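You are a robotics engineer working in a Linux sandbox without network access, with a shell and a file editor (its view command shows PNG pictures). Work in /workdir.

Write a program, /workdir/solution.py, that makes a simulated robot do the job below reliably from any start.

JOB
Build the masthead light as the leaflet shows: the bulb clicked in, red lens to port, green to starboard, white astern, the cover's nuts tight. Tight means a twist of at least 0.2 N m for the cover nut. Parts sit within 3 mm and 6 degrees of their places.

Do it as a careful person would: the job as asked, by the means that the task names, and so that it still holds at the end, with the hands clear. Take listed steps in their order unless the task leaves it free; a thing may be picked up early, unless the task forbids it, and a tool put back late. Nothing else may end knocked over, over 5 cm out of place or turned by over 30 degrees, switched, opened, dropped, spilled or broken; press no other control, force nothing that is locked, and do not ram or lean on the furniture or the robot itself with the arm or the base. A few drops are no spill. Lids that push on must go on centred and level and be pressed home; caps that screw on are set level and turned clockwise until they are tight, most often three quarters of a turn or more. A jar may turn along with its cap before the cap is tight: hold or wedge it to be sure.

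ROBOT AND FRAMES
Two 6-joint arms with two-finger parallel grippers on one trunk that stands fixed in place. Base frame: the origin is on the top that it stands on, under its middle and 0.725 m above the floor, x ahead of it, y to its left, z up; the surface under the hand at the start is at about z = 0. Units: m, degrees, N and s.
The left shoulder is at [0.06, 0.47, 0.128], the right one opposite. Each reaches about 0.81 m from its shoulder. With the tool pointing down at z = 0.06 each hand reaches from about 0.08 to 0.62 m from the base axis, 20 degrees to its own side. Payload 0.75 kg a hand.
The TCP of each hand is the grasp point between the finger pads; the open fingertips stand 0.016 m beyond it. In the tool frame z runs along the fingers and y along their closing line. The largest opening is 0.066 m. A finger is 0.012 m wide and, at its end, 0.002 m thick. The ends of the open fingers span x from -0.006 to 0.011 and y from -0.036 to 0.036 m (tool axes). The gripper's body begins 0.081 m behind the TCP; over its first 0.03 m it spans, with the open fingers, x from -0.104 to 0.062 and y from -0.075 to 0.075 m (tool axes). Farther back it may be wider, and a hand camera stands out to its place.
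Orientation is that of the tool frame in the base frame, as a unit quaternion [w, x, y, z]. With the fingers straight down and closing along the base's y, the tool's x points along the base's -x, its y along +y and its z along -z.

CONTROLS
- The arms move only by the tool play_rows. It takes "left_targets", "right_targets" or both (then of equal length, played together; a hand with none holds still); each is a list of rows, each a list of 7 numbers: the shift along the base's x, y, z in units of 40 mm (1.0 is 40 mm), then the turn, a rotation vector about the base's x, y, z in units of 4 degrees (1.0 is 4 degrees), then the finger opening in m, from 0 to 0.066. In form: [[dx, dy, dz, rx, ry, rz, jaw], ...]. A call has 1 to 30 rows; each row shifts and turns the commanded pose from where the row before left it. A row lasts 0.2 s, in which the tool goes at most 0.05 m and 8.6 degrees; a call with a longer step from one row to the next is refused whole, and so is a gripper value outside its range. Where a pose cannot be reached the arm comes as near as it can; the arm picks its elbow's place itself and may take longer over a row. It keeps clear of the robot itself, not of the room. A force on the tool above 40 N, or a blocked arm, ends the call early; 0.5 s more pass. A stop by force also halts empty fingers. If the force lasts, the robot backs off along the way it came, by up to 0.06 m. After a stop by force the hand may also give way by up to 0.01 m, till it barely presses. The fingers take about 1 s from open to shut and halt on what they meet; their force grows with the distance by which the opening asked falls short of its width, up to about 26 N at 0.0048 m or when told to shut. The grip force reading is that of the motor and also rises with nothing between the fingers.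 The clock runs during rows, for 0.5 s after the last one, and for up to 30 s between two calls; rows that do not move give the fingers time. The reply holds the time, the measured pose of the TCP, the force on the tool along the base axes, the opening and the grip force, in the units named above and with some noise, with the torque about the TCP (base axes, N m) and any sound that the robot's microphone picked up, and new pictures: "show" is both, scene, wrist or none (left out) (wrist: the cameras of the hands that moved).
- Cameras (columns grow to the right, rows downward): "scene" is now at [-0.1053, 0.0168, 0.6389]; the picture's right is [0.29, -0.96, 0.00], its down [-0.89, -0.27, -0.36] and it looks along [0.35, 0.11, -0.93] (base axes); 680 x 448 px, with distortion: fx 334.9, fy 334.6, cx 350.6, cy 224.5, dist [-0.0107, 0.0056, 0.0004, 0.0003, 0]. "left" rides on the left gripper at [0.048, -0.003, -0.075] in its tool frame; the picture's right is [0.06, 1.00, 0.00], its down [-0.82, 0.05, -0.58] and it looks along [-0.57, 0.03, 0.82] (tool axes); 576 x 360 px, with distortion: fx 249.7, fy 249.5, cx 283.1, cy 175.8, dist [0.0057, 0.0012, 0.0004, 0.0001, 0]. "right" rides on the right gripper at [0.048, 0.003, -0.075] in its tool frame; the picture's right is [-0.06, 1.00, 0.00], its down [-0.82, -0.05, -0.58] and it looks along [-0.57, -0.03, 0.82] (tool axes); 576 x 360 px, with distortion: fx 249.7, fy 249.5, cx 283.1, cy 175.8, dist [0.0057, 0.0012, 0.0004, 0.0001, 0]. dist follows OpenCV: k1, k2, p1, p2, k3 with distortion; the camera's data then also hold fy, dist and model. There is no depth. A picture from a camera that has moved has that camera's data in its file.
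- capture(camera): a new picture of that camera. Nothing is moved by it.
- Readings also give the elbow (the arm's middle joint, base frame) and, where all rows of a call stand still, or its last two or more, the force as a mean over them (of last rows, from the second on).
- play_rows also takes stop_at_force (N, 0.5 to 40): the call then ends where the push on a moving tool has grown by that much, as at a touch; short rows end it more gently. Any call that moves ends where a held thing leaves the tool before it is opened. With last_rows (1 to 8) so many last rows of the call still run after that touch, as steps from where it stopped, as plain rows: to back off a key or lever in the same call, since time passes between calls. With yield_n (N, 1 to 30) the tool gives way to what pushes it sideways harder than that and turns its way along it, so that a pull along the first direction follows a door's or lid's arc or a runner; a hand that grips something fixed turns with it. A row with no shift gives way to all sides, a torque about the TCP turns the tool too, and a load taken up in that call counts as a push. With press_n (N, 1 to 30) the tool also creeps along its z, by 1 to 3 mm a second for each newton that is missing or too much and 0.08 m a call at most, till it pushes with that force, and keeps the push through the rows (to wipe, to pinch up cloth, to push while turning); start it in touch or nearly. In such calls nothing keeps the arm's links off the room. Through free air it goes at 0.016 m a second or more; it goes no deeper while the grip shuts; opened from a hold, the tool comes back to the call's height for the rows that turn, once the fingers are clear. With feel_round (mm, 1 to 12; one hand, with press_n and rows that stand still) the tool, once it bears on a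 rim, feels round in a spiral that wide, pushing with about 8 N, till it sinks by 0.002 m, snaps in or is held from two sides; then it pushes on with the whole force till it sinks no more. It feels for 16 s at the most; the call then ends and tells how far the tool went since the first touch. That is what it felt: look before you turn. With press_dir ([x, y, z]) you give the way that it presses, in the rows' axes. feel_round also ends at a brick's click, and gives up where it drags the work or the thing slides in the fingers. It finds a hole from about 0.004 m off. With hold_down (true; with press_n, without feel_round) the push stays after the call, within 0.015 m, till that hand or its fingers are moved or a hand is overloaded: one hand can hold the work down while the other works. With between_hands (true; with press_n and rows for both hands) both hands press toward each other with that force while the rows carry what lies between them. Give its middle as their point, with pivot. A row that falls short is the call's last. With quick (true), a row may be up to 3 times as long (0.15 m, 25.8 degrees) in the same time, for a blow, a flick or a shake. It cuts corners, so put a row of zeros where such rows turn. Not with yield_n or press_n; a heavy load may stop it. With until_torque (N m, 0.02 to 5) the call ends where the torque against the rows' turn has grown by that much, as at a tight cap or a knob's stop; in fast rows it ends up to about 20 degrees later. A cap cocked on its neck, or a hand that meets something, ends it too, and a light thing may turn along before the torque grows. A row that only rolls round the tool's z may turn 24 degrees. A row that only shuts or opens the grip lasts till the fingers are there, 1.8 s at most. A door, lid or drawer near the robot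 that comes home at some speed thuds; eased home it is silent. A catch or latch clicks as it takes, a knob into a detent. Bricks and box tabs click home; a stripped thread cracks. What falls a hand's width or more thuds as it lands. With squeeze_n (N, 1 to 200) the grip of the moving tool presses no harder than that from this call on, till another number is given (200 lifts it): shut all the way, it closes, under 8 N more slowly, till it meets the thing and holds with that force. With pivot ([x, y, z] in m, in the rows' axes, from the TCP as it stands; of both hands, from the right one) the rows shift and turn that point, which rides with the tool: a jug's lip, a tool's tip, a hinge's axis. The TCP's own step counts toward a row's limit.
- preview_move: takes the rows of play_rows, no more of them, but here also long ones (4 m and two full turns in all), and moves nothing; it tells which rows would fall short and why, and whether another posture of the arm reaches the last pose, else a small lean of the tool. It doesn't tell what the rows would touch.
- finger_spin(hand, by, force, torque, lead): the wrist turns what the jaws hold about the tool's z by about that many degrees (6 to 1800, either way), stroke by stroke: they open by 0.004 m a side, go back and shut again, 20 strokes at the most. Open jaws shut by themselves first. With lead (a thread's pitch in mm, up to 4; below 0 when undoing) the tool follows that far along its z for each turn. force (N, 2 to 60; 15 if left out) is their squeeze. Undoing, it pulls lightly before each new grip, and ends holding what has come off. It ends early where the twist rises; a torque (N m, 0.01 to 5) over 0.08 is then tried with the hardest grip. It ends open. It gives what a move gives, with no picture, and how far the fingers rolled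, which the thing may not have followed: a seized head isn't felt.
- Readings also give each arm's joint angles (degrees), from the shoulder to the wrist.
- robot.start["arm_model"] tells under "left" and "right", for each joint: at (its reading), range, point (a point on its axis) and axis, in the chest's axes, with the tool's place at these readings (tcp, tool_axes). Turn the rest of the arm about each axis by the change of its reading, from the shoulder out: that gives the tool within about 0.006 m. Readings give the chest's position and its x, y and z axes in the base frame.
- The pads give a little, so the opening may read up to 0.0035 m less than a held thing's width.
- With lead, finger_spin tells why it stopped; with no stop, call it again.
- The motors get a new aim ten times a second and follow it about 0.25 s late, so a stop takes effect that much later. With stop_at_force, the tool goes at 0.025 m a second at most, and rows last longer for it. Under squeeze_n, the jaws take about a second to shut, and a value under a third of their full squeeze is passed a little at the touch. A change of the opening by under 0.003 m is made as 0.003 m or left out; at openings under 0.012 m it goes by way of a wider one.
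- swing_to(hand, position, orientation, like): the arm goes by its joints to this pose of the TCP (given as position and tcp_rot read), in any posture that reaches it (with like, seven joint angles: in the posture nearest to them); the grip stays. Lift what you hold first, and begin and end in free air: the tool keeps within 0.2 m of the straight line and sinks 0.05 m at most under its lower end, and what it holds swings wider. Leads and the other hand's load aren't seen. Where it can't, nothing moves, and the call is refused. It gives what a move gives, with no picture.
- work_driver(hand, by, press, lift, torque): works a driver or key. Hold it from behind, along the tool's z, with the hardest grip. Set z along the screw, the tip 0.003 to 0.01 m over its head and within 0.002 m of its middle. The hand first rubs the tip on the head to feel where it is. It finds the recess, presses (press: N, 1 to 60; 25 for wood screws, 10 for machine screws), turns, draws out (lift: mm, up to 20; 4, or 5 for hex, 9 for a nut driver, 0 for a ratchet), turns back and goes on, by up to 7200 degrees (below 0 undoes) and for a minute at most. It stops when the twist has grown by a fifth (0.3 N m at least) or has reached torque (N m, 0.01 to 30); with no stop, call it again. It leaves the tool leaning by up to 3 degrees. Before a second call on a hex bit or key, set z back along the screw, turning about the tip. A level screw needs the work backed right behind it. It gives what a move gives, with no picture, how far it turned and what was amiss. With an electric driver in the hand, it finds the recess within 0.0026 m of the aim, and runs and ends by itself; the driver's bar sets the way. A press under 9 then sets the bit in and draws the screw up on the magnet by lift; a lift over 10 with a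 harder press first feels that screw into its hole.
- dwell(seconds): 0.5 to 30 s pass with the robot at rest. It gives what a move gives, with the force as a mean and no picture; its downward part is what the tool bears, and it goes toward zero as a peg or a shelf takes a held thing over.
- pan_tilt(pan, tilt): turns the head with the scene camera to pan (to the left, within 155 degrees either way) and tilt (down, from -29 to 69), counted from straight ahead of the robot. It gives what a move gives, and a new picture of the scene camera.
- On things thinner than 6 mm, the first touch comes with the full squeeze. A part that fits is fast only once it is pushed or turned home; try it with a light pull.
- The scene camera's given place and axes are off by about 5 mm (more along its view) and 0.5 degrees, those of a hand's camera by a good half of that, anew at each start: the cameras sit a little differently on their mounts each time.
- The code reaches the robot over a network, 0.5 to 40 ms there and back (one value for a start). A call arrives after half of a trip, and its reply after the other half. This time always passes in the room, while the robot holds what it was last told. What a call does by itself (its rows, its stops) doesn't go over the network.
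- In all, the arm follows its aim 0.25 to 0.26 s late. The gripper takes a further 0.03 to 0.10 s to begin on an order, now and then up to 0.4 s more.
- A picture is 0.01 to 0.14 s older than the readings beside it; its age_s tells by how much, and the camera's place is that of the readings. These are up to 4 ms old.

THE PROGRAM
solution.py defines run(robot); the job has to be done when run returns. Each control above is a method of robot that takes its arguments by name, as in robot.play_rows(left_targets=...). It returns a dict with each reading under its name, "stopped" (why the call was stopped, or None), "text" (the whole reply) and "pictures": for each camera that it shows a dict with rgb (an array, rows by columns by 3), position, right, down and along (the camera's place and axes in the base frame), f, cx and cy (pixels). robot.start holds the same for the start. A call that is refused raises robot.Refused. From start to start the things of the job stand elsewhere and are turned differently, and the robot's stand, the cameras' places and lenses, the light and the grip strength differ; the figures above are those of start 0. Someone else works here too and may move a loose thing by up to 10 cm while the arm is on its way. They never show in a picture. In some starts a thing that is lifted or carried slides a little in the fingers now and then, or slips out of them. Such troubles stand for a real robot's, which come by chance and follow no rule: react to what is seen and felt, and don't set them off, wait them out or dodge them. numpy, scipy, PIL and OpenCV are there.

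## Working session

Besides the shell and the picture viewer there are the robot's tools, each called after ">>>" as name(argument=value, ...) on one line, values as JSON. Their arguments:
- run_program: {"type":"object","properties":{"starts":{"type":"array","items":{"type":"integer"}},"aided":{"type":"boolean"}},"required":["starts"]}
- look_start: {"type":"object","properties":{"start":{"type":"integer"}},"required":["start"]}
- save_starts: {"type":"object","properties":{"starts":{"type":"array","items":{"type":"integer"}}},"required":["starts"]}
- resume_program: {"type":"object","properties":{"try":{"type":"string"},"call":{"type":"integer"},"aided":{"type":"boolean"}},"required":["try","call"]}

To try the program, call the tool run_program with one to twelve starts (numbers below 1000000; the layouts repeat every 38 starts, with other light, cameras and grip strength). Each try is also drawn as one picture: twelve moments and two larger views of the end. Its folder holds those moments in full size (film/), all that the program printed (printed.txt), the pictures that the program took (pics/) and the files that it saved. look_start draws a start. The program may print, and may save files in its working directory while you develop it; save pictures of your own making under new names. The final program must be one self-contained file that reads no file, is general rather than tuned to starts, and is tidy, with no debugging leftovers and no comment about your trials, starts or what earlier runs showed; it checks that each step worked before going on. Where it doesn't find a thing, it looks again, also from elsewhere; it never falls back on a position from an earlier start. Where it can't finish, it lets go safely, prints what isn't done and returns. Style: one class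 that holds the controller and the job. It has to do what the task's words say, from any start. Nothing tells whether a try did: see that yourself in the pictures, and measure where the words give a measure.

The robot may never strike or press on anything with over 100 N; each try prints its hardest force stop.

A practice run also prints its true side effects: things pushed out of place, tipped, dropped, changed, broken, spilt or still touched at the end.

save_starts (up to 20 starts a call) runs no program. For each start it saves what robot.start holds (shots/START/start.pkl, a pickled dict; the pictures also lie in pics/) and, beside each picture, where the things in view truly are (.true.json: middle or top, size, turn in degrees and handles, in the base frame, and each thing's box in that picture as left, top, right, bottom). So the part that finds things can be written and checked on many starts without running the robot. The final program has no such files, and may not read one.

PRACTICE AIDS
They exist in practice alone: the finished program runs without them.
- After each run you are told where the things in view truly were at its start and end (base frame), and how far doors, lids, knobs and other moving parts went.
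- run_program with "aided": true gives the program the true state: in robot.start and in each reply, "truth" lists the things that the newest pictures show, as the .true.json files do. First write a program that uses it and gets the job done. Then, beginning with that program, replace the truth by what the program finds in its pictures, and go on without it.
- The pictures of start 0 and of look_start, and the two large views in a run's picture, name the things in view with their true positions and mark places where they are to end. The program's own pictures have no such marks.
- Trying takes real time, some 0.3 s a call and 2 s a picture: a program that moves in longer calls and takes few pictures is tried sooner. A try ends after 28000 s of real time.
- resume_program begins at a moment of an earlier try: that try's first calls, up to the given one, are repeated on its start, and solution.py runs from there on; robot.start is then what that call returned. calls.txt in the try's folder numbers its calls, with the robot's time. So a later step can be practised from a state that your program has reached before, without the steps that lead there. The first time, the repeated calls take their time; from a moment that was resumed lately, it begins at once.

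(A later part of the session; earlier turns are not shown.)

```bash
cd /workdir && ls && ls dev tools runs && cat dev/core1.py && cat solution.py | tail -80
```

```text
dev
pics
runs
shots
solution.py
start0
tools
view
dev:
ba.py
cam.py
core1.py
fitk.py
geo.py
kba.py
kin.py
lib0.py
lib1.py

runs:
002_start1
004_start0
005_start0
005_start38
006_start0
007_start0
008_start0
009_start0

tools:
mont.py
rm.py
summ.py
import pickle
from types import SimpleNamespace as Record
import cv2
import numpy as np
from scipy.spatial.transform import Rotation
DEG=np.pi/180
UP=np.array([0,0,1.])
JOINTS=[0,1,3,4,5,6]
def rot(v): return cv2.Rodrigues(np.asarray(v,float))[0]
def rotvec(R): return Rotation.from_matrix(R).as_rotvec()
def rot_z(a): return rot([0,0,a])
def rot_y(a): return rot([0,a,0])
def pose(R=np.eye(3),p=(0,0,0)):
    T=np.eye(4);T[:3,:3]=R;T[:3,3]=p;return T
def wrap(a): return (a+np.pi)%(2*np.pi)-np.pi
def heading(a): return np.array([np.cos(a),np.sin(a),0.])
def hand_down(p,yaw,lean=0.): return pose(rot_z(yaw)@rot_y(np.pi-lean),p)
def shifted(T,d): return pose(T[:3,:3],T[:3,3]+d)
inv=np.linalg.inv
def forward(arm,q,jac=False):
    s=arm.sign
    R1=rot_z(s*q[0]);R2=R1@rot_y(q[1]);R3=R2@rot_y(q[2]);R4=R3@rot_z(s*q[3]);R6=R4@rot_y(q[4])@rot_z(s*q[5])
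    elbow=arm.shoulder+R2@arm.upper;wrist=elbow+R3[:,2]*arm.fore;tcp=wrist+R6[:,2]*arm.tool
    if not jac: return pose(R6,tcp)
    A=np.array([s*UP,R1[:,1],R1[:,1],s*R3[:,2],R4[:,1],s*R6[:,2]]);P=np.array([arm.shoulder,arm.shoulder,elbow,wrist,wrist,wrist])
    return np.vstack([np.cross(A,tcp-P).T,A.T])
def backward(arm,T):
    w=T[:3,3]-arm.tool*T[:3,2]-arm.shoulder
    az=np.arctan2(w[1],w[0]);d=np.linalg.norm(w);l1=np.linalg.norm(arm.upper);bend=np.arctan2(arm.upper[0],arm.upper[2])
    e=np.arccos(np.clip((d*d-l1*l1-arm.fore**2)/(2*l1*arm.fore),-1,1))
    q1=np.arctan2(np.hypot(w[0],w[1]),w[2])-np.arctan2(arm.fore*np.sin(e),l1+arm.fore*np.cos(e))-bend;q2=e+bend
    W=(rot_z(az)@rot_y(q1+q2)).T@T[:3,:3]
    s=arm.sign
    return np.array([s*az,q1,q2,s*np.arctan2(W[1,2],W[0,2]),np.arccos(np.clip(W[2,2],-1,1)),s*np.arctan2(W[2,1],-W[2,0])])
class Ctl:
    def __init__(self,robot):
        self.robot=robot;self.arms={};self.log=[]
        for side in('left','right'):
            s=-1 if side=='left' else 1
            self.arms[side]=Record(side=side,sign=s,shoulder=np.array([.06,-s*.47,.128]),upper=np.array([.0595,0,.3]),fore=.3,tool=.1997,offset=np.zeros(6),foot=np.eye(4),jaw=.066,
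               sag=np.array([0,0,.5,0,0,0])*DEG,play=np.array([.12,.1,.38,.12,.2,.15])*DEG,way=np.zeros(6))
        self.note(robot.start)
        for a in self.arms.values(): a.command=forward(a,a.q)
    def note(self,r,tag=''):
        for a in self.arms.values():
            if a.side+'_position' in r:
                w,x,y,z=r[a.side+'_tcp_rot'];a.q=backward(a,pose(Rotation.from_quat([x,y,z,w]).as_matrix(),r[a.side+'_position']));a.width=r[a.side+'_grip_width']
        self.log.append((tag,r,{h:self.tcp(a) for h,a in self.arms.items()}));self.r=r
        return r
    def tcp(self,a): return a.foot@forward(a,a.q+a.offset)
    def joints(self,a,T): return backward(a,inv(a.foot)@T)-a.offset
    def swing(self,a,T):
        C=forward(a,self.joints(a,T)-a.sag);x,y,z,w=Rotation.from_matrix(C[:3,:3]).as_quat()
        self.note(self.robot.swing_to(hand=a.side,position=C[:3,3].tolist(),orientation=[w,x,y,z]));a.command=C
    def play(self,a,poses,**kw):
        rows=[];C=a.command
        for T in poses:
            rows.append([*((T[:3,3]-C[:3,3])/.04).tolist(),*(rotvec(T[:3,:3]@C[:3,:3].T)/(4*DEG)).tolist(),a.jaw]);C=T
        r=self.note(self.robot.play_rows(**{a.side+'_targets':rows},**kw));a.command=C
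        if r['stopped']:
            print('STOP',r['stopped'])
            if 'now the measured' in r['stopped']: a.command=forward(a,a.q)
        for k in r:
            if k not in self.log[0][1] and 'stop' not in k and 'mean force' not in k and 'joints allow' not in k: print('   ',k,':',r[k])
        return r
    def move(self,a,goal,step=.03,hold=1,**kw):
        q0,q1=a.q,self.joints(a,goal);S=self.tcp(a)
        n=int(max(np.linalg.norm(goal[:3,3]-S[:3,3])/step,abs((q1-q0)[5]-(q1-q0)[0])/(6.5*DEG),np.linalg.norm(rotvec(goal[:3,:3]@S[:3,:3].T))/(6*DEG)))+1
        poses=[];before=q0
        for t in np.arange(1,n+1)/n:
            T=a.foot@forward(a,q0+t*(q1-q0)+a.offset);T[:3,3]=S[:3,3]+t*(goal[:3,3]-S[:3,3]);q=self.joints(a,T)
            a.way=np.clip((q-before)*n/(.08*DEG),-1,1);before=q
            reach=np.hypot(*(T[:2,3]-a.shoulder[:2]))*np.eye(6)[1]*DEG;aim=q-a.sag-2.0*reach+a.way*(a.play+1.2*reach);poses.append(forward(a,aim))
        poses+=poses[-1:]*hold
        for i in range(0,len(poses),30):
            r=self.play(a,poses[i:i+30],**kw)
            if r['stopped']: break
        a.err=a.q-q1;a.went=a.q-q0
        self.log[-1]+=(dict(q0=q0,q1=q1,q=a.q,aim=aim,way=a.way,n=n,side=a.side),)
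        return r
    def settle(self,a,goal,tol=.0003,tries=6,step=.03):
        for i in range(tries):
            r=self.move(a,goal,step)
            if r['stopped']: return
            if i:
                a.sag=a.sag+a.err*.5;a.play=np.clip(a.play-a.way*a.err*.5,-.2*DEG*np.eye(6)[1],.7*DEG)
            else: a.sag=a.sag+a.err*.3
            e=self.tcp(a)[:3,3]-goal[:3,3]
            if np.hypot(*e[:2])<tol and abs(e[2])<2*tol and np.abs(a.err).max()<tol*15: break
        print('  settle',i+1,np.round(e*1e3,1),np.round(a.err/DEG,2))
    def grip(self,a,jaw,**kw):
        a.jaw=jaw;return self.play(a,[a.command]*4,**kw)
    def cap(self,c,tag=''): return self.note(self.robot.capture(camera=c),'cap'+tag)
    def say(self,a,label,name=None):
        T=self.tcp(a);s=''
        for t in self.r.get('truth',[]):
            if t['name']==name and np.hypot(*(T[:2,3]-t['centre'][:2]))<.04: s+=' %s yaw %s tilt %s %s'%(t['centre'],t['yaw'],t['tilt'],{k:v for k,v in t.items() if k not in('name','centre','yaw','tilt','size','box')})
        print(label,np.round(T[:3,3]*1e3,1),np.round(T[:2,2]/DEG,1),'w',a.width,'F',self.r.get(a.side+'_ft_force'),s)
    def save(self): pickle.dump(self.log,open('log.pkl','wb'))
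            if a.side+'_position' in r:
                w,x,y,z=r[a.side+'_tcp_rot'];a.q=backward(a,pose(Rotation.from_quat([x,y,z,w]).as_matrix(),r[a.side+'_position']));a.width=r[a.side+'_grip_width']
        self.log.append((tag,r,{h:self.tcp(a) for h,a in self.arms.items()}));self.r=r
        return r
    def tcp(self,a): return a.foot@forward(a,a.q+a.offset)
    def joints(self,a,T): return backward(a,inv(a.foot)@T)-a.offset
    def swing(self,a,T):
        C=forward(a,self.joints(a,T)-a.sag);x,y,z,w=Rotation.from_matrix(C[:3,:3]).as_quat()
        self.note(self.robot.swing_to(hand=a.side,position=C[:3,3].tolist(),orientation=[w,x,y,z]));a.command=C
    def play(self,a,poses,**kw):
        rows=[];C=a.command
        for T in poses:
            rows.append([*((T[:3,3]-C[:3,3])/.04).tolist(),*(rotvec(T[:3,:3]@C[:3,:3].T)/(4*DEG)).tolist(),a.jaw]);C=T
        r=self.note(self.robot.play_rows(**{a.side+'_targets':rows},**kw));a.command=C
        if r['stopped']:
            print('STOP',r['stopped'])
            if 'now the measured' in r['stopped']: a.command=forward(a,a.q)
        for k in r:
            if k not in self.log[0][1] and 'stop' not in k and 'mean force' not in k and 'joints allow' not in k: print('   ',k,':',r[k])
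        return r
    def move(self,a,goal,step=.03,hold=1,**kw):
        q0,q1=a.q,self.joints(a,goal);S=self.tcp(a)
        n=int(max(np.linalg.norm(goal[:3,3]-S[:3,3])/step,abs((q1-q0)[5]-(q1-q0)[0])/(6.5*DEG),np.linalg.norm(rotvec(goal[:3,:3]@S[:3,:3].T))/(6*DEG)))+1
        poses=[];before=q0
        for t in np.arange(1,n+1)/n:
            T=a.foot@forward(a,q0+t*(q1-q0)+a.offset);T[:3,3]=S[:3,3]+t*(goal[:3,3]-S[:3,3]);q=self.joints(a,T)
            a.way=np.clip((q-before)*n/(.08*DEG),-1,1);before=q
            reach=np.hypot(*(T[:2,3]-a.shoulder[:2]))*np.eye(6)[1]*DEG;aim=q-a.sag-2.0*reach+a.way*(a.play+1.2*reach);poses.append(forward(a,aim))
        poses+=poses[-1:]*hold
        for i in range(0,len(poses),30):
            r=self.play(a,poses[i:i+30],**kw)
            if r['stopped']: break
        a.err=a.q-q1;a.went=a.q-q0
        self.log[-1]+=(dict(q0=q0,q1=q1,q=a.q,aim=aim,way=a.way,n=n,side=a.side),)
        return r
    def settle(self,a,goal,tol=.0003,tries=6,step=.03):
        for i in range(tries):
            r=self.move(a,goal,step)
            if r['stopped']: return
            if i:
                a.sag=a.sag+a.err*.5;a.play=np.clip(a.play-a.way*a.err*.5,-.2*DEG*np.eye(6)[1],.7*DEG)
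            else: a.sag=a.sag+a.err*.3
            e=self.tcp(a)[:3,3]-goal[:3,3]
            if np.hypot(*e[:2])<tol and abs(e[2])<2*tol and np.abs(a.err).max()<tol*15: break
        print('  settle',i+1,np.round(e*1e3,1),np.round(a.err/DEG,2))
    def grip(self,a,jaw,**kw):
        a.jaw=jaw;return self.play(a,[a.command]*4,**kw)
    def cap(self,c,tag=''): return self.note(self.robot.capture(camera=c),'cap'+tag)
    def say(self,a,label,name=None):
        T=self.tcp(a);s=''
        for t in self.r.get('truth',[]):
            if t['name']==name and np.hypot(*(T[:2,3]-t['centre'][:2]))<.04: s+=' %s yaw %s tilt %s %s'%(t['centre'],t['yaw'],t['tilt'],{k:v for k,v in t.items() if k not in('name','centre','yaw','tilt','size','box')})
        print(label,np.round(T[:3,3]*1e3,1),np.round(T[:2,2]/DEG,1),'w',a.width,'F',self.r.get(a.side+'_ft_force'),s)
    def save(self): pickle.dump(self.log,open('log.pkl','wb'))
def run(robot):
    np.set_printoptions(formatter={'float':lambda v:'%5.2f'%v},linewidth=170)
    c=Ctl(robot);L=c.arms['left'];L.offset=np.array([0,.49,-.61,.02,-3.31,2.65])*DEG
    B=np.array([.29196,.10004,0]);name='cover nut';p=B+.0425*heading(-112.5*DEG)
    def yaw(): return [t['yaw'] for t in c.r['truth'] if t['name']==name and t['centre'][2]>.1]
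    def roll(deg,rate,**kw):
        n=int(np.ceil(abs(deg)/rate));C=L.command
        r=c.play(L,[C@pose(rot_z(deg*DEG*(k+1)/n)) for k in range(n)]+[C@pose(rot_z(deg*DEG))]*2,**kw)
        print('roll',deg,'q5 %.1f lag %.1f'%(L.q[5]/DEG,(L.q-backward(L,L.command))[5]/DEG),r['left_ft_torque'][2],yaw(),(inv(c.tcp(L))@np.r_[p+.123*UP,1])[:2]*1e3,L.width)
        return r['left_ft_torque'][2]
    try:
        c.note(robot.dwell(seconds=.5));L.jaw=0
        c.swing(L,shifted(c.tcp(L),.004*UP));c.grip(L,.034);roll(-150,23);y=45*DEG
        c.settle(L,hand_down(p+.129*UP,y),tol=.0005,tries=3);c.grip(L,0)
        for k in range(25):
            t=roll(20 if k<4 else 8,8)
            if t>.33 or np.hypot(*(c.tcp(L)[:2,3]-p[:2]))>.002: break
        c.grip(L,.034);c.move(L,hand_down(p+.129*UP,-30*DEG));c.settle(L,hand_down(p+.129*UP,y),tol=.0005,tries=3)
        r=c.note(robot.finger_spin(hand='left',by=200,force=30,torque=.3,lead=1.));print(r['text'].split('head pan')[1],r['clock'],yaw());c.say(L,'spun',name)
        c.swing(L,shifted(c.tcp(L),.03*UP));c.swing(L,hand_down([.26,-.05,.14],-68*DEG))
        c.settle(L,hand_down([.26,-.06,.10],-68*DEG))
        aim=backward(L,L.command);q0=L.q
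        for j,st in ((2,.2),(1,.4),(4,.15)):
            for k in list(range(1,8))+list(range(6,-8,-1))+list(range(-6,1)):
                c.play(L,[forward(L,aim+np.eye(6)[j]*k*st*DEG)]*2);print('J',j,'%5.2f'%(k*st),((L.q-q0)/DEG)[[1,2,4]])
    finally: c.save()
```

```bash
cd /workdir && cat dev/cam.py dev/kba.py dev/geo.py dev/ba.py tools/summ.py
```

```text
import numpy as np, cv2, pickle
from kin import *
class Pic:
    def __init__(s,p):
        s.rgb=p['rgb']; s.K=np.array([[p['f'],0,p['cx']],[0,p['fy'],p['cy']],[0,0,1.]]); s.d=np.array(p['dist'],float)
        s.T=T_(Rot.from_matrix(np.array([p['right'],p['down'],p['along']]).T).as_matrix(),p['position'])
    def norm(s,uv): return cv2.undistortPoints(np.asarray(uv,float).reshape(-1,1,2),s.K,s.d).reshape(-1,2)
    def proj(s,X,T=None):
        T=s.T if T is None else T
        c=(np.asarray(X)-T[:3,3])@T[:3,:3]; x=c[...,0]/c[...,2];y=c[...,1]/c[...,2];r=x*x+y*y
        k1,k2,p1,p2,k3=s.d; g=1+k1*r+k2*r*r
        return np.stack([(x*g+2*p1*x*y+p2*(r+2*x*x))*s.K[0,0]+s.K[0,2],(y*g+p1*(r+2*y*y)+2*p2*x*y)*s.K[1,1]+s.K[1,2]],-1)
def load(run,h='left'):
    L=pickle.load(open(f'runs/{run}/log.pkl','rb'));out=[]
    for t,r,cmd in L:
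        if t.startswith('cap') and h in r['pictures']:
            p=Pic(r['pictures'][h]);p.r=r;p.tag=t;p.cmd=cmd.get(h);out.append(p)
    return out
import sys;sys.path.insert(0,'dev')
from cam import *
import scipy.sparse as sp
np.set_printoptions(precision=2,suppress=True,linewidth=190)
def skew(v):
    S=np.zeros(v.shape[:-1]+(3,3));S[...,0,1]=-v[...,2];S[...,0,2]=v[...,1];S[...,1,2]=-v[...,0];return S-np.swapaxes(S,-1,-2)
for S in (0,38):
  run=f'005_start{S}'
  P=load(run);R_,t_,X0,n,ci,xi,z=pickle.load(open(f'runs/{run}/ba.pkl','rb'))
  st=pickle.load(open(f'shots/{S}/start.pkl','rb'));K=Kin(st,'left');N=len(P)
  Ms=[np.linalg.inv(T_(q2R(p.r['left_tcp_rot']),p.r['left_position']))@p.T for p in P]
  M=T_(Rot.from_matrix([m[:3,:3] for m in Ms]).mean().as_matrix(),np.mean([m[:3,3] for m in Ms],0))
  Q=np.array([K.ik(p.T@np.linalg.inv(M),np.radians(p.r['left_joint angles'])[J6]) for p in P])
  blue=np.ones(len(X0),bool)
  for i,p in enumerate(P):
    b=cv2.erode(((p.rgb[...,2].astype(int)-p.rgb[...,0]>8)&(p.rgb[...,2]>70)).astype(np.uint8),np.ones((1,1)));b=cv2.blur(b.astype(float),(21,21))
    uv=(z[ci==i]*p.K[0,0]+p.K[:2,2]).astype(int).clip(0,[575,359]);blue[xi[ci==i][b[uv[:,1],uv[:,0]]<0.75]]=False
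  cnt=np.bincount(xi,minlength=len(X0));blue&=(cnt>2)&(np.abs(X0[:,2])<0.04)
  def poses(x):
    out=[]
    for q in Q:
        T,J=K.fk(q+x[:6],True);Pt=K.P
        T[:3,3]+=x[18]*(Pt[2]-Pt[1])+x[19]*(Pt[4]-Pt[2])
        T[:3,3]-=Pt[0];T=T_(rv2R(x[12:15]),x[15:18]+Pt[0])@T
        out.append(T@M@T_(rv2R(x[6:9]),x[9:12]))
    return np.array(out)
  for name,a,b,c in (('off',1e-6,1e-6,1e-6),('intr',1e-6,1e-6,.02),('mount',.02,1e-6,1e-6),('link',1e-6,.02,1e-6),('all',.02,.02,.02)):
    pr=np.r_[[.01]+[.05]*5,[.006]*3,[.003]*3,a,a,1e-6,1e-6,1e-6,a,b,b,c,c,c,c,np.tile([.0003]*3+[.001]*3,N)]
    x=np.zeros(len(pr));X=X0.copy();x[4]=-.057;x[5]=.047;G=24
    for it in range(12):
        T=poses(x);Jg=np.zeros((N,6,len(x)))
        for k in range(20):
            d=x.copy();d[k]+=1e-6;U=poses(d);Jg[:,:3,k]=(U-T)[:,:3,3]/1e-6;Jg[:,3:,k]=Rot.from_matrix(U[:,:3,:3]@np.swapaxes(T[:,:3,:3],1,2)).as_rotvec()/1e-6
        Jg=Jg.reshape(6*N,-1);Jg[:,G:]=np.eye(6*N);e=x[G:].reshape(N,6)
        R=rv2R(e[:,3:])@T[:,:3,:3];t=T[:,:3,3]+e[:,:3]
        d=X[xi]-t[ci];cc=np.einsum('nji,nj->ni',R[ci],d);r2=(z**2).sum(1,keepdims=True)
        r=(cc[:,:2]/cc[:,2:]-z*(1+x[20]+x[23]*r2)-x[21:23])*250
        er=np.linalg.norm(r,axis=1);w=1/np.sqrt(1+(er/max(0.4,20*0.5**it))**2)/0.3
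        Jp=np.zeros((len(r),2,3));Jp[:,0,0]=Jp[:,1,1]=1/cc[:,2];Jp[:,:,2]=-cc[:,:2]/cc[:,2:]**2;Jp*=250*w[:,None,None]
        JX=Jp@np.swapaxes(R[ci],1,2)
        def S_(J,cols,m): return sp.csr_matrix((J.ravel(),(np.repeat(np.arange(2*len(r)),J.shape[2]),np.repeat(cols,2,0).ravel())),shape=(2*len(r),m))
        A=S_(np.concatenate([-JX,JX@skew(d)],2),ci[:,None]*6+np.arange(6),6*N)@sp.csr_matrix(Jg)
        A=A+S_(-250*w[:,None,None]*np.stack([z,z*0+[1,0],z*0+[0,1],z*r2],2),ci[:,None]*0+np.arange(20,24),len(x))
        B=S_(JX,xi[:,None]*3+np.arange(3),3*len(X));rr=(r*w[:,None]).ravel()
        pw=np.zeros_like(X);pw[:,2]=blue/0.0005**2/(1+(X[:,2]/max(.001,.05*.5**it))**2)
        D=(B.T@B+sp.diags(pw.ravel()+10)).tobsr((3,3));Di=sp.bsr_matrix((np.linalg.inv(D.data),D.indices,D.indptr));C=A.T@B
        gx=B.T@rr+(pw*X).ravel();H=(A.T@A-C@Di@C.T).toarray()+np.diag(pr**-2.)
        dc=-np.linalg.solve(H,A.T@rr+x/pr**2-C@(Di@gx));X-=(Di@(gx+C.T@dc)).reshape(-1,3);x+=dc
    print(S,name,'%.3f'%np.median(er),'off',np.degrees(x[:6]),'cam',np.degrees(x[6:9]),x[9:12]*1e3,'mnt',np.degrees(x[12:14]),x[17:18]*1e3,'link',x[18:20]*100,'intr',x[20:24]*100,'noise',e.std(0)*1e3,blue.sum(),'%.2f'%(np.median(np.abs(X[blue,2]))*1e3))
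    if name=='intr': pickle.dump((R,t,X,x),open(f'runs/{run}/kba.pkl','wb'))
  print('sd',np.sqrt(np.diag(np.linalg.inv(H)))[:24]*1e3)
import sys;sys.path.insert(0,'dev')
from cam import *
from scipy.optimize import minimize
from scipy.ndimage import map_coordinates
np.set_printoptions(precision=2,suppress=True,linewidth=190)
run='005_start0'
P=load(run);R,t,X,x=pickle.load(open(f'runs/{run}/kba.pkl','rb'))
for i,p in enumerate(P):
    p.T=T_(R[i],t[i]);p.K[:2,2]-=x[21:23]*250;p.K[0,0]/=1+x[20];p.K[1,1]/=1+x[20]
    p.g=np.log(cv2.GaussianBlur(p.rgb.mean(2),(0,0),0.5)+15)
def edge(p,X,tan):
    u=p.proj(X);d=p.proj(X+1e-4*tan)-u;d/=np.linalg.norm(d,axis=-1,keepdims=True)+1e-12;n=d[...,::-1]*[1,-1]
    f=lambda a:map_coordinates(p.g,[a[...,1],a[...,0]],order=1,mode='nearest')
    ok=(u[...,0]>2)&(u[...,0]<573)&(u[...,1]>2)&(u[...,1]<357)
    return (f(u+.6*n)-f(u-.6*n))*ok
a=np.linspace(0,2*np.pi,90,endpoint=False);C=np.c_[np.cos(a),np.sin(a),0*a];Tn=np.c_[-np.sin(a),np.cos(a),0*a]
def ortho(p,c,z,half,res):
    g=np.arange(-half,half,res);Y,Xx=np.meshgrid(-g,-g);u=p.proj(np.stack([Xx+c[0],Y+c[1],Y*0+z],-1)).astype(np.float32)
    return cv2.remap(p.rgb,u[...,0],u[...,1],cv2.INTER_CUBIC)[...,::-1]
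if __name__=='__main__':
    best=[]
    g=np.stack(np.meshgrid(np.arange(.28,.305,.001),np.arange(.085,.115,.001),np.arange(.04,.07,.001)),-1).reshape(-1,1,3)
    for r in (.011,.012):
        s=np.abs(sum(edge(p,g+r*C[::6],Tn[::6]).mean(-1) for p in P[:19]));best.append((s.max(),*g[s.argmax(),0],r))
    b=np.array(max(best)[1:])
    b=minimize(lambda v:-abs(sum(edge(p,v[:3]/1e3+v[3]/1e3*C,Tn).mean() for p in P[:19])),b*1e3,method='Powell').x;print(b)
    c=np.r_[b[:2]/1e3,0]
    rr=np.arange(.004,.062,.0002);zz=np.arange(.07,.02,-.0002)
    G=c+rr[None,:,None,None]*C[::2]+zz[:,None,None,None]*np.array([0,0,1])
    S=sum(np.abs(edge(p,G,Tn[::2]).clip(-.15,.15).reshape(len(zz),len(rr),5,9).mean(-1)).mean(-1) for p in P[:19])
    im=cv2.applyColorMap(cv2.resize(((S-S.min())/(S.max()-S.min())*255).astype(np.uint8),None,fx=4,fy=4),cv2.COLORMAP_TURBO)
    for r in range(5,62,5): cv2.putText(im,'|%d'%r,(int((r-4)*20),12),0,.45,(255,255,255))
    for z in range(25,70,5): cv2.putText(im,'_%d'%z,(0,int((70-z)*20)),0,.45,(255,255,255))
    o=ortho(P[7],c,.05,.06,.00016);o=(255*(o/255.)**.55).astype(np.uint8)
    cv2.imwrite('view/m.png',np.hstack([im[:750],o[:750]]))
    from scipy.ndimage import maximum_filter
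    for i,j in zip(*np.where((S==maximum_filter(S,(15,7)))&(S>np.percentile(S,80)))): print('r %.1f z %.1f s %.2f'%(rr[j]*1e3,zz[i]*1e3,S[i,j]),end='; ')
import sys;sys.path.insert(0,'dev')
from cam import *
import scipy.sparse as sp, scipy.sparse.linalg as spl
np.set_printoptions(precision=2,suppress=True,linewidth=170)
run=sys.argv[1]
P=load(run)
op=[p for p in P if p.r['left_grip_width']>0.06]
mx=np.percentile([p.rgb.max(2) for p in op],80,axis=0)
fm=cv2.dilate((mx<110).astype(np.uint8),np.ones((11,11)))
sift=cv2.SIFT_create(contrastThreshold=0.006)
for p in P:
    g=cv2.cvtColor(p.rgb,cv2.COLOR_RGB2GRAY); m=1-fm
    if p.r['left_grip_width']<0.06: m=m*0; m[:125]=1
    k,d=sift.detectAndCompute(p.rgb[...,0].copy(),m*255); p.uv=np.array([x.pt for x in k])-0.25; p.des=np.sqrt(d/d.sum(1,keepdims=True)); p.n=p.norm(p.uv)
par={}
def find(a):
    while par.setdefault(a,a)!=a: par[a]=par[par[a]];a=par[a]
    return a
for i in range(len(P)):
    for j in range(i):
        S=P[i].des@P[j].des.T; b=S.argmax(1); s=np.sort(S,1)[:,-2:]; dd=np.sqrt(np.maximum(2-2*s,0))
        a=np.where((dd[:,1]<0.7*dd[:,0])&(S.argmax(0)[b]==np.arange(len(b))))[0]; b=b[a]
        if len(a)<20: continue
        E,m=cv2.findEssentialMat(P[i].n[a],P[j].n[b],np.eye(3),cv2.RANSAC,0.999,1/250)
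        if m is None or m.sum()<18: continue
        for x,y in zip(a[m.ravel()>0],b[m.ravel()>0]): par[find((i,x))]=find((j,y))
tr={}
for k in list(par): tr.setdefault(find(k),[]).append(k)
X=[];obs=[]
for t in tr.values():
    if len(t)<3 or len({i for i,_ in t})<len(t): continue
    A=np.zeros((3,3));b=np.zeros(3)
    for i,x in t:
        d=P[i].T[:3,:3]@np.r_[P[i].n[x],1];d/=np.linalg.norm(d);M=np.eye(3)-np.outer(d,d);A+=M;b+=M@P[i].T[:3,3]
    if np.linalg.eigvalsh(A)[0]<0.02: continue
    x0=np.linalg.solve(A,b)
    if max(np.linalg.norm(P[i].proj(x0)-P[i].uv[x]) for i,x in t)>40 or min(((x0-P[i].T[:3,3])@P[i].T[:3,2]) for i,x in t)<0.04: continue
    for i,x in t: obs.append((i,len(X),*P[i].n[x]))
    X.append(x0)
X=np.array(X);obs=np.array(obs);ci=obs[:,0].astype(int);xi=obs[:,1].astype(int);z=obs[:,2:]
print(len(X),len(obs))
R=np.array([p.T[:3,:3] for p in P]);t=np.array([p.T[:3,3] for p in P]);R0=R.copy();t0=t.copy();N=len(P)
def skew(v):
    S=np.zeros(v.shape[:-1]+(3,3));S[...,0,1]=-v[...,2];S[...,0,2]=v[...,1];S[...,1,2]=-v[...,0];return S-np.swapaxes(S,-1,-2)
for it in range(30):
    d=X[xi]-t[ci];c=np.einsum('nji,nj->ni',R[ci],d);r=(c[:,:2]/c[:,2:]-z)*250
    e=np.linalg.norm(r,axis=1);sc=max(0.5,20*0.7**it);w=1/np.sqrt(1+(e/sc)**2)*(c[:,2]>0.02)
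    Jp=np.zeros((len(r),2,3));Jp[:,0,0]=Jp[:,1,1]=1/c[:,2];Jp[:,:,2]=-c[:,:2]/c[:,2:]**2;Jp*=250*w[:,None,None]
    JX=Jp@np.swapaxes(R[ci],1,2);Jf=np.concatenate([-JX,JX@skew(d),JX],2)
    cols=np.concatenate([ci[:,None]*6+np.arange(6),6*N+xi[:,None]*3+np.arange(3)],1)
    J=sp.csr_matrix((Jf.ravel(),(np.repeat(np.arange(2*len(r)),9),np.repeat(cols,2,0).ravel())),shape=(2*len(r),6*N+3*len(X)))
    pw=np.r_[np.tile([1/.02]*3+[1/.2]*3,N),np.zeros(3*len(X))]**2
    pr=np.r_[np.c_[t-t0,[R2rv(a@b.T) for a,b in zip(R,R0)]].ravel(),np.zeros(3*len(X))]
    H=(J.T@J+sp.diags(pw+10)).tocsr();g=J.T@(r*w[:,None]).ravel()+pw*pr
    A=H[:6*N,:6*N].toarray();B=H[:6*N,6*N:];D=H[6*N:,6*N:].tobsr((3,3));Di=sp.bsr_matrix((np.linalg.inv(D.data),D.indices,D.indptr))
    dc=-np.linalg.solve(A-(B@Di@B.T).toarray(),g[:6*N]-B@(Di@g[6*N:]));dx=-(Di@(g[6*N:]+B.T@dc))
    dc=dc.reshape(-1,6);t+=dc[:,:3];R=Rot.from_rotvec(dc[:,3:]).as_matrix()@R;X+=dx.reshape(-1,3)
print(np.median(e))
pickle.dump((R,t,X,np.bincount(ci[e<1],minlength=N),ci[e<1.5],xi[e<1.5],z[e<1.5]),open(f'runs/{run}/ba.pkl','wb'))
for i,p in enumerate(P):
  if len(sys.argv)>2: print(i,p.tag,(ci[e<1]==i).sum(),(t[i]-t0[i])*1000,np.degrees(R2rv(R[i]@R0[i].T)))
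import json,glob,pickle
for s in range(40):
    T={}
    for c in ['scene','left','right']:
        for t in json.load(open(f'shots/{s}/pics/000_{c}.true.json'))['things']:
            T[(t['name'],tuple(t['centre']))]=t
    d=pickle.load(open(f'shots/{s}/start.pkl','rb'))
    out=[]
    for (n,c),t in T.items():
        if n in('catch pot','liner cup','pot lid','rim seal'): continue
        if n=='leaflet' and c[1]<-0.3: continue
        out.append(f"{n.replace(' lens','').replace('light ','').replace('cover nut','N').replace('bulb block','blk').replace('led ','')}({c[0]*100:.0f},{c[1]*100:.0f}{',%d'%t['yaw'] if 'lens' in n or n=='light cover' else ''}{' T%d'%t['tilt'] if t['tilt'] else ''}{' z%.3f'%t['foot_top_z'][0] if t['foot_top_z'][0] else ''})")
    print(s,d['head pan, tilt'],' '.join(out))
```

View /workdir/start0/pics/000_scene.png

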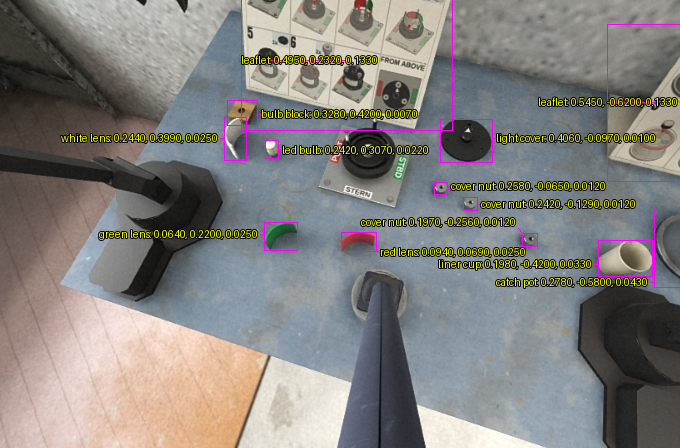

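```bash
cd /workdir && python tools/summ.py; cat tools/mont.py tools/rm.py; ls runs/006_start0/pics | grep png | tr '\n' ' '; ls runs/007_start0/pics | grep png | tr '\n' ' '; ls runs/004_start0/pics | grep png | tr '\n' ' '
```

```text
0 [17.1, 68.8] red(9,7,27) green(6,22,53) white(24,40,102) cover(41,-10,-91) bulb(24,31) N(24,-13) N(20,-26) N(26,-6) blk(33,42) leaflet(50,23)
1 [13.7, 49.9] red(24,50,73) green(48,24,87) white(35,25,-180) cover(45,-13,20) bulb(45,29) N(22,12) N(18,-8) N(19,8) blk(43,42)
2 [7.4, 51.2] red(41,22,-125) green(31,42,-20) white(17,27,157) cover(43,-16,30) bulb(14,3) N(13,-16) N(14,10) N(44,-2) blk(38,37) leaflet(57,18)
3 [19.0, 55.3] red(17,12,-97) green(29,24,141) white(44,24,-30) cover(44,-16,-26) bulb(25,18) N(26,12) N(33,-19) N(32,-5) blk(43,42) leaflet(64,11)
4 [-12.9, 63.0] red(23,24,-75) green(33,23,56) white(20,10,-81) cover(16,-13,92) bulb(40,19) N(20,18) N(19,1) N(31,-15) blk(38,37) leaflet(58,8)
5 [2.5, 62.8] red(27,36,96) green(38,21,-115) white(37,29,129) cover(18,13,20) bulb(22,24) N(49,-12) N(30,-12) N(23,-6) blk(43,42)
6 [-2.9, 68.0] red(13,8,-174) green(16,27,-134) white(26,21,46) cover(40,-23,-139) bulb(27,37) N(37,-9) N(28,-12) N(26,-34) blk(30,40) leaflet(58,12)
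7 [26.2, 53.9] red(20,51,-22) green(35,30,152) white(20,8,-162) cover(29,-7,3) bulb(16,30) N(35,19) N(52,-14) N(19,1) blk(38,42) leaflet(59,14)
8 [15.4, 63.0] red(10,11,-52) green(9,22,6) white(29,31,43) cover(38,-6,38) bulb(45,34) N(34,-22) N(20,1) N(27,18) blk(43,42)
9 [25.0, 57.2] red(26,21,-19) green(36,43,-177) white(14,20,174) cover(40,-11,1) bulb(35,23 T90 z-0.004) N(21,18) N(18,8) N(18,2) blk(43,42)
10 [1.6, 67.8] red(15,4,-172) green(28,35,-115) white(31,23,-110) cover(13,-17,4) bulb(41,19) N(33,-14) N(36,-8) N(42,-22) blk(38,37) leaflet(57,13)
11 [9.1, 60.0] red(18,26,170) green(52,33,-80) white(21,38,-145) cover(32,-22,-35) bulb(19,13) N(14,-1) N(41,-8) N(22,-1) blk(38,37)
12 [24.1, 63.6] red(20,26,-178) green(7,19,68) white(16,36,-49) cover(33,-12,-125) bulb(34,23) N(19,-8) N(1,-11) N(16,-16) blk(33,42) leaflet(54,11)
13 [21.6, 50.8] red(40,24,128) green(32,53,-119) white(20,15,68) cover(34,-18,138) bulb(18,28) N(37,-3) N(28,-6) N(23,-16) blk(38,42)
14 [-8.8, 57.0] red(35,16,-110) green(31,26,90) white(22,26,-39) cover(40,-19,77) bulb(36,31) N(14,-19) N(28,-14) N(24,-7) blk(38,37) leaflet(59,17)
15 [31.5, 54.5] red(22,29,-147) green(23,41,141) white(47,34,96) cover(17,3,125) bulb(19,19) N(33,-12) N(38,-9) N(17,-14) blk(38,37)
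16 [-6.4, 59.8] red(18,3,-179) green(35,31,-133) white(17,16,-72) cover(36,-8,-157) bulb(27,34) N(13,-4) N(20,-12) N(41,-28) blk(38,42) leaflet(56,11)
17 [-8.2, 63.4] red(26,28,165) green(47,42,-84) white(25,17,-120) cover(33,-23,-140) bulb(19,-0) N(43,4) N(23,-7) N(36,-8) leaflet(57,4) blk(38,37)
18 [-5.0, 63.1] red(15,15,-141) green(45,31,3) white(6,14,3) cover(33,-20,82) bulb(26,21) N(29,-31) N(12,9) N(14,3) blk(38,37)
19 [41.2, 68.8] red(18,39,-177) green(34,25,39) white(20,21,77) cover(13,10,104) bulb(29,32) N(38,13) N(16,-7) N(8,-9) blk(33,42) leaflet(54,15)
20 [9.4, 67.4] red(10,16,-133) green(33,29,-117) white(26,34,-177) cover(36,-18,-93) bulb(40,40) N(19,24) N(8,-4) N(30,-6) blk(33,42)
21 [23.8, 51.1] red(31,21,-141) green(27,51,-175) white(18,26,174) cover(30,-10,5) bulb(25,24) N(13,17) N(13,26) N(12,7) blk(33,42) leaflet(50,12)
22 [14.8, 61.6] red(15,18,97) green(24,38,-176) white(25,25,-60) cover(24,-8,-8) bulb(27,31) N(11,-0) N(13,11) N(19,7) blk(38,47) leaflet(56,11)
23 [-0.6, 56.0] red(28,21,115) green(17,4,-113) white(23,15,-100) cover(38,-25,-138) bulb(47,31) N(46,-2) N(23,-15) N(36,-8) blk(38,37)
24 [15.3, 62.1] red(16,0,4) green(21,37,-86) white(8,11,-104) cover(34,-10,57) bulb(26,30) N(22,-6) N(21,-1) N(11,-22) blk(33,42) leaflet(53,22)
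25 [9.4, 62.8] red(22,45,-162) green(38,51,-111) white(30,31,36) cover(33,-18,173) bulb(13,18) N(16,7) N(25,-4) N(10,8) blk(38,42) leaflet(53,17)
26 [14.8, 56.5] red(44,31,135) green(28,38,93) white(21,19,-147) cover(34,-20,2) bulb(34,22) N(40,-7) N(26,-6) N(17,-0) blk(38,42)
27 [-1.7, 62.9] red(36,28,-157) green(42,33,160) white(36,22,89) cover(38,-22,109) bulb(47,30) N(44,-4) N(12,-15) N(37,-4) blk(43,42) leaflet(64,16)
28 [3.6, 61.2] red(23,34,49) green(44,25,0) white(24,24,-152) cover(29,-13,170) bulb(44,8) N(39,-12) N(20,8) N(24,-3) blk(38,37) leaflet(60,14)
29 [10.0, 60.6] red(10,25,-2) green(38,20,-126) white(24,30,101) cover(14,8,-145) bulb(47,44) N(29,-22) N(18,-20) N(34,-17) blk(38,37)
30 [-4.2, 58.5] red(24,26,-75) green(40,20,32) white(44,-9,-14) cover(38,-24,83) bulb(33,17) N(24,-10) N(17,12) N(18,-3) blk(38,37) leaflet(59,13)
31 [17.1, 59.7] red(25,43,-39) green(38,45,-5) white(33,28,-79) cover(32,-16,79) bulb(15,4) N(29,22) N(36,22) N(22,-18) blk(38,37)
32 [20.0, 51.8] red(20,27,-145) green(52,48,158) white(9,10,-62) cover(38,-10,-96) bulb(46,51) N(22,-9) N(27,-4) N(26,-18) blk(38,42) leaflet(60,15)
33 [5.8, 65.3] red(21,10,-84) green(25,43,145) white(41,19,30) cover(39,-28,141) bulb(45,32) N(13,3) N(27,20) N(43,-4) blk(38,37)
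34 [-1.3, 68.8] red(23,26,-153) green(42,28,85) white(18,-1,-110) cover(14,12,6) bulb(45,8) N(32,-17) N(43,-3) N(41,-14) blk(38,37) leaflet(59,10)
35 [4.1, 67.1] red(25,20,-123) green(15,26,-151) white(26,39,1) cover(28,-21,-145) bulb(43,23) N(13,4) N(19,-2) N(42,-20) blk(38,37) leaflet(58,5)
36 [-10.0, 51.6] red(21,3,-104) green(22,10,129) white(36,26,-48) cover(42,-19,38) bulb(40,18 T90 z-0.002) N(45,-5) N(50,1) N(14,-13) blk(43,37) leaflet(64,12)
37 [13.0, 62.8] red(19,40,96) green(36,29,158) white(50,8,31) cover(15,8,34) bulb(33,20) N(42,27) N(43,0) N(32,-9) blk(43,42)
38 [5.5, 58.9] red(9,7,27) green(6,22,53) white(24,40,102) cover(41,-10,-91) bulb(24,31) N(24,-13) N(20,-26) N(26,-6) blk(33,42) leaflet(50,23)
39 [21.1, 54.2] red(24,50,73) green(48,24,87) white(35,25,-180) cover(45,-13,20) bulb(45,29) N(22,12) N(18,-8) N(19,8) blk(43,42)
import sys,cv2,numpy as np
def mont(files,out,cols=3,scale=1.0):
    ims=[cv2.imread(f) if isinstance(f,str) else f for f in files]
    ims=[cv2.resize(i,None,fx=scale,fy=scale,interpolation=cv2.INTER_CUBIC if scale>1 else cv2.INTER_AREA) for i in ims]
    h=max(i.shape[0] for i in ims);w=max(i.shape[1] for i in ims)
    rows=(len(ims)+cols-1)//cols
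    M=np.zeros((rows*h,cols*w,3),np.uint8)
    for k,i in enumerate(ims):
        M[k//cols*h:k//cols*h+i.shape[0],k%cols*w:k%cols*w+i.shape[1]]=i
        if isinstance(files[k],str): cv2.putText(M,'/'.join(files[k].replace('/pics','').split('/')[-2:]),(k%cols*w+3,k//cols*h+12),0,0.4,(0,255,255),1)
    cv2.imwrite(out,M)
if __name__=='__main__':
    mont(sys.argv[4:],sys.argv[1],int(sys.argv[2]),float(sys.argv[3]))
import sys,cv2
sys.path.insert(0,'tools')
from mont import mont
# rotated montage: out cols scale files
ims=[]
for f in sys.argv[4:]:
    i=cv2.imread(f)
    if 'scene' not in f: i=i[::-1,::-1].copy()
    cv2.putText(i,f.split('/')[-1][:-4],(3,10),0,0.35,(0,255,255),1)
    ims.append(i)
mont(ims,sys.argv[1],int(sys.argv[2]),float(sys.argv[3]))
000_left.png 000_right.png 000_scene.png 001_scene.png 010_left.png 018_left.png 020_left.png 023_left.png 032_left.png 033_scene.png 047_left.png 051_left.png 062_left.png 064_left.png 068_left.png 076_left.png 092_left.png 103_left.png 115_left.png 123_left.png 127_left.png 136_left.png 151_left.png 161_left.png 173_left.png 180_left.png 184_left.png 193_left.png 206_left.png 216_left.png 195_left.png 216_left.png 225_left.png 232_left.png 242_left.png 250_left.png 254_left.png 256_left.png 262_left.png 263_scene.png 276_left.png 281_left.png 289_left.png 297_left.png 307_left.png 313_left.png 316_left.png 000_left.png 000_right.png 000_scene.png 001_scene.png 003_left.png 005_left.png 008_left.png 010_left.png 012_left.png 015_left.png 021_left.png 024_left.png 028_left.png 031_left.png 035_left.png 038_left.png 041_left.png 045_left.png 048_left.png 052_left.png 057_right.png 060_right.png 064_right.png 067_right.png 071_right.png 
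```

```bash
cd /workdir && P=runs/006_start0/pics; python tools/rm.py view/m.png 3 1 $P/010_left.png $P/018_left.png $P/023_left.png $P/032_left.png $P/051_left.png $P/062_left.png $P/068_left.png $P/076_left.png $P/115_left.png $P/127_left.png $P/173_left.png $P/193_left.png; P=runs/007_start0/pics; python tools/rm.py view/m2.png 3 1 $P/216_left.png $P/225_left.png $P/232_left.png $P/242_left.png $P/250_left.png $P/256_left.png $P/262_left.png $P/281_left.png $P/297_left.png
```

```text
(no output)
```

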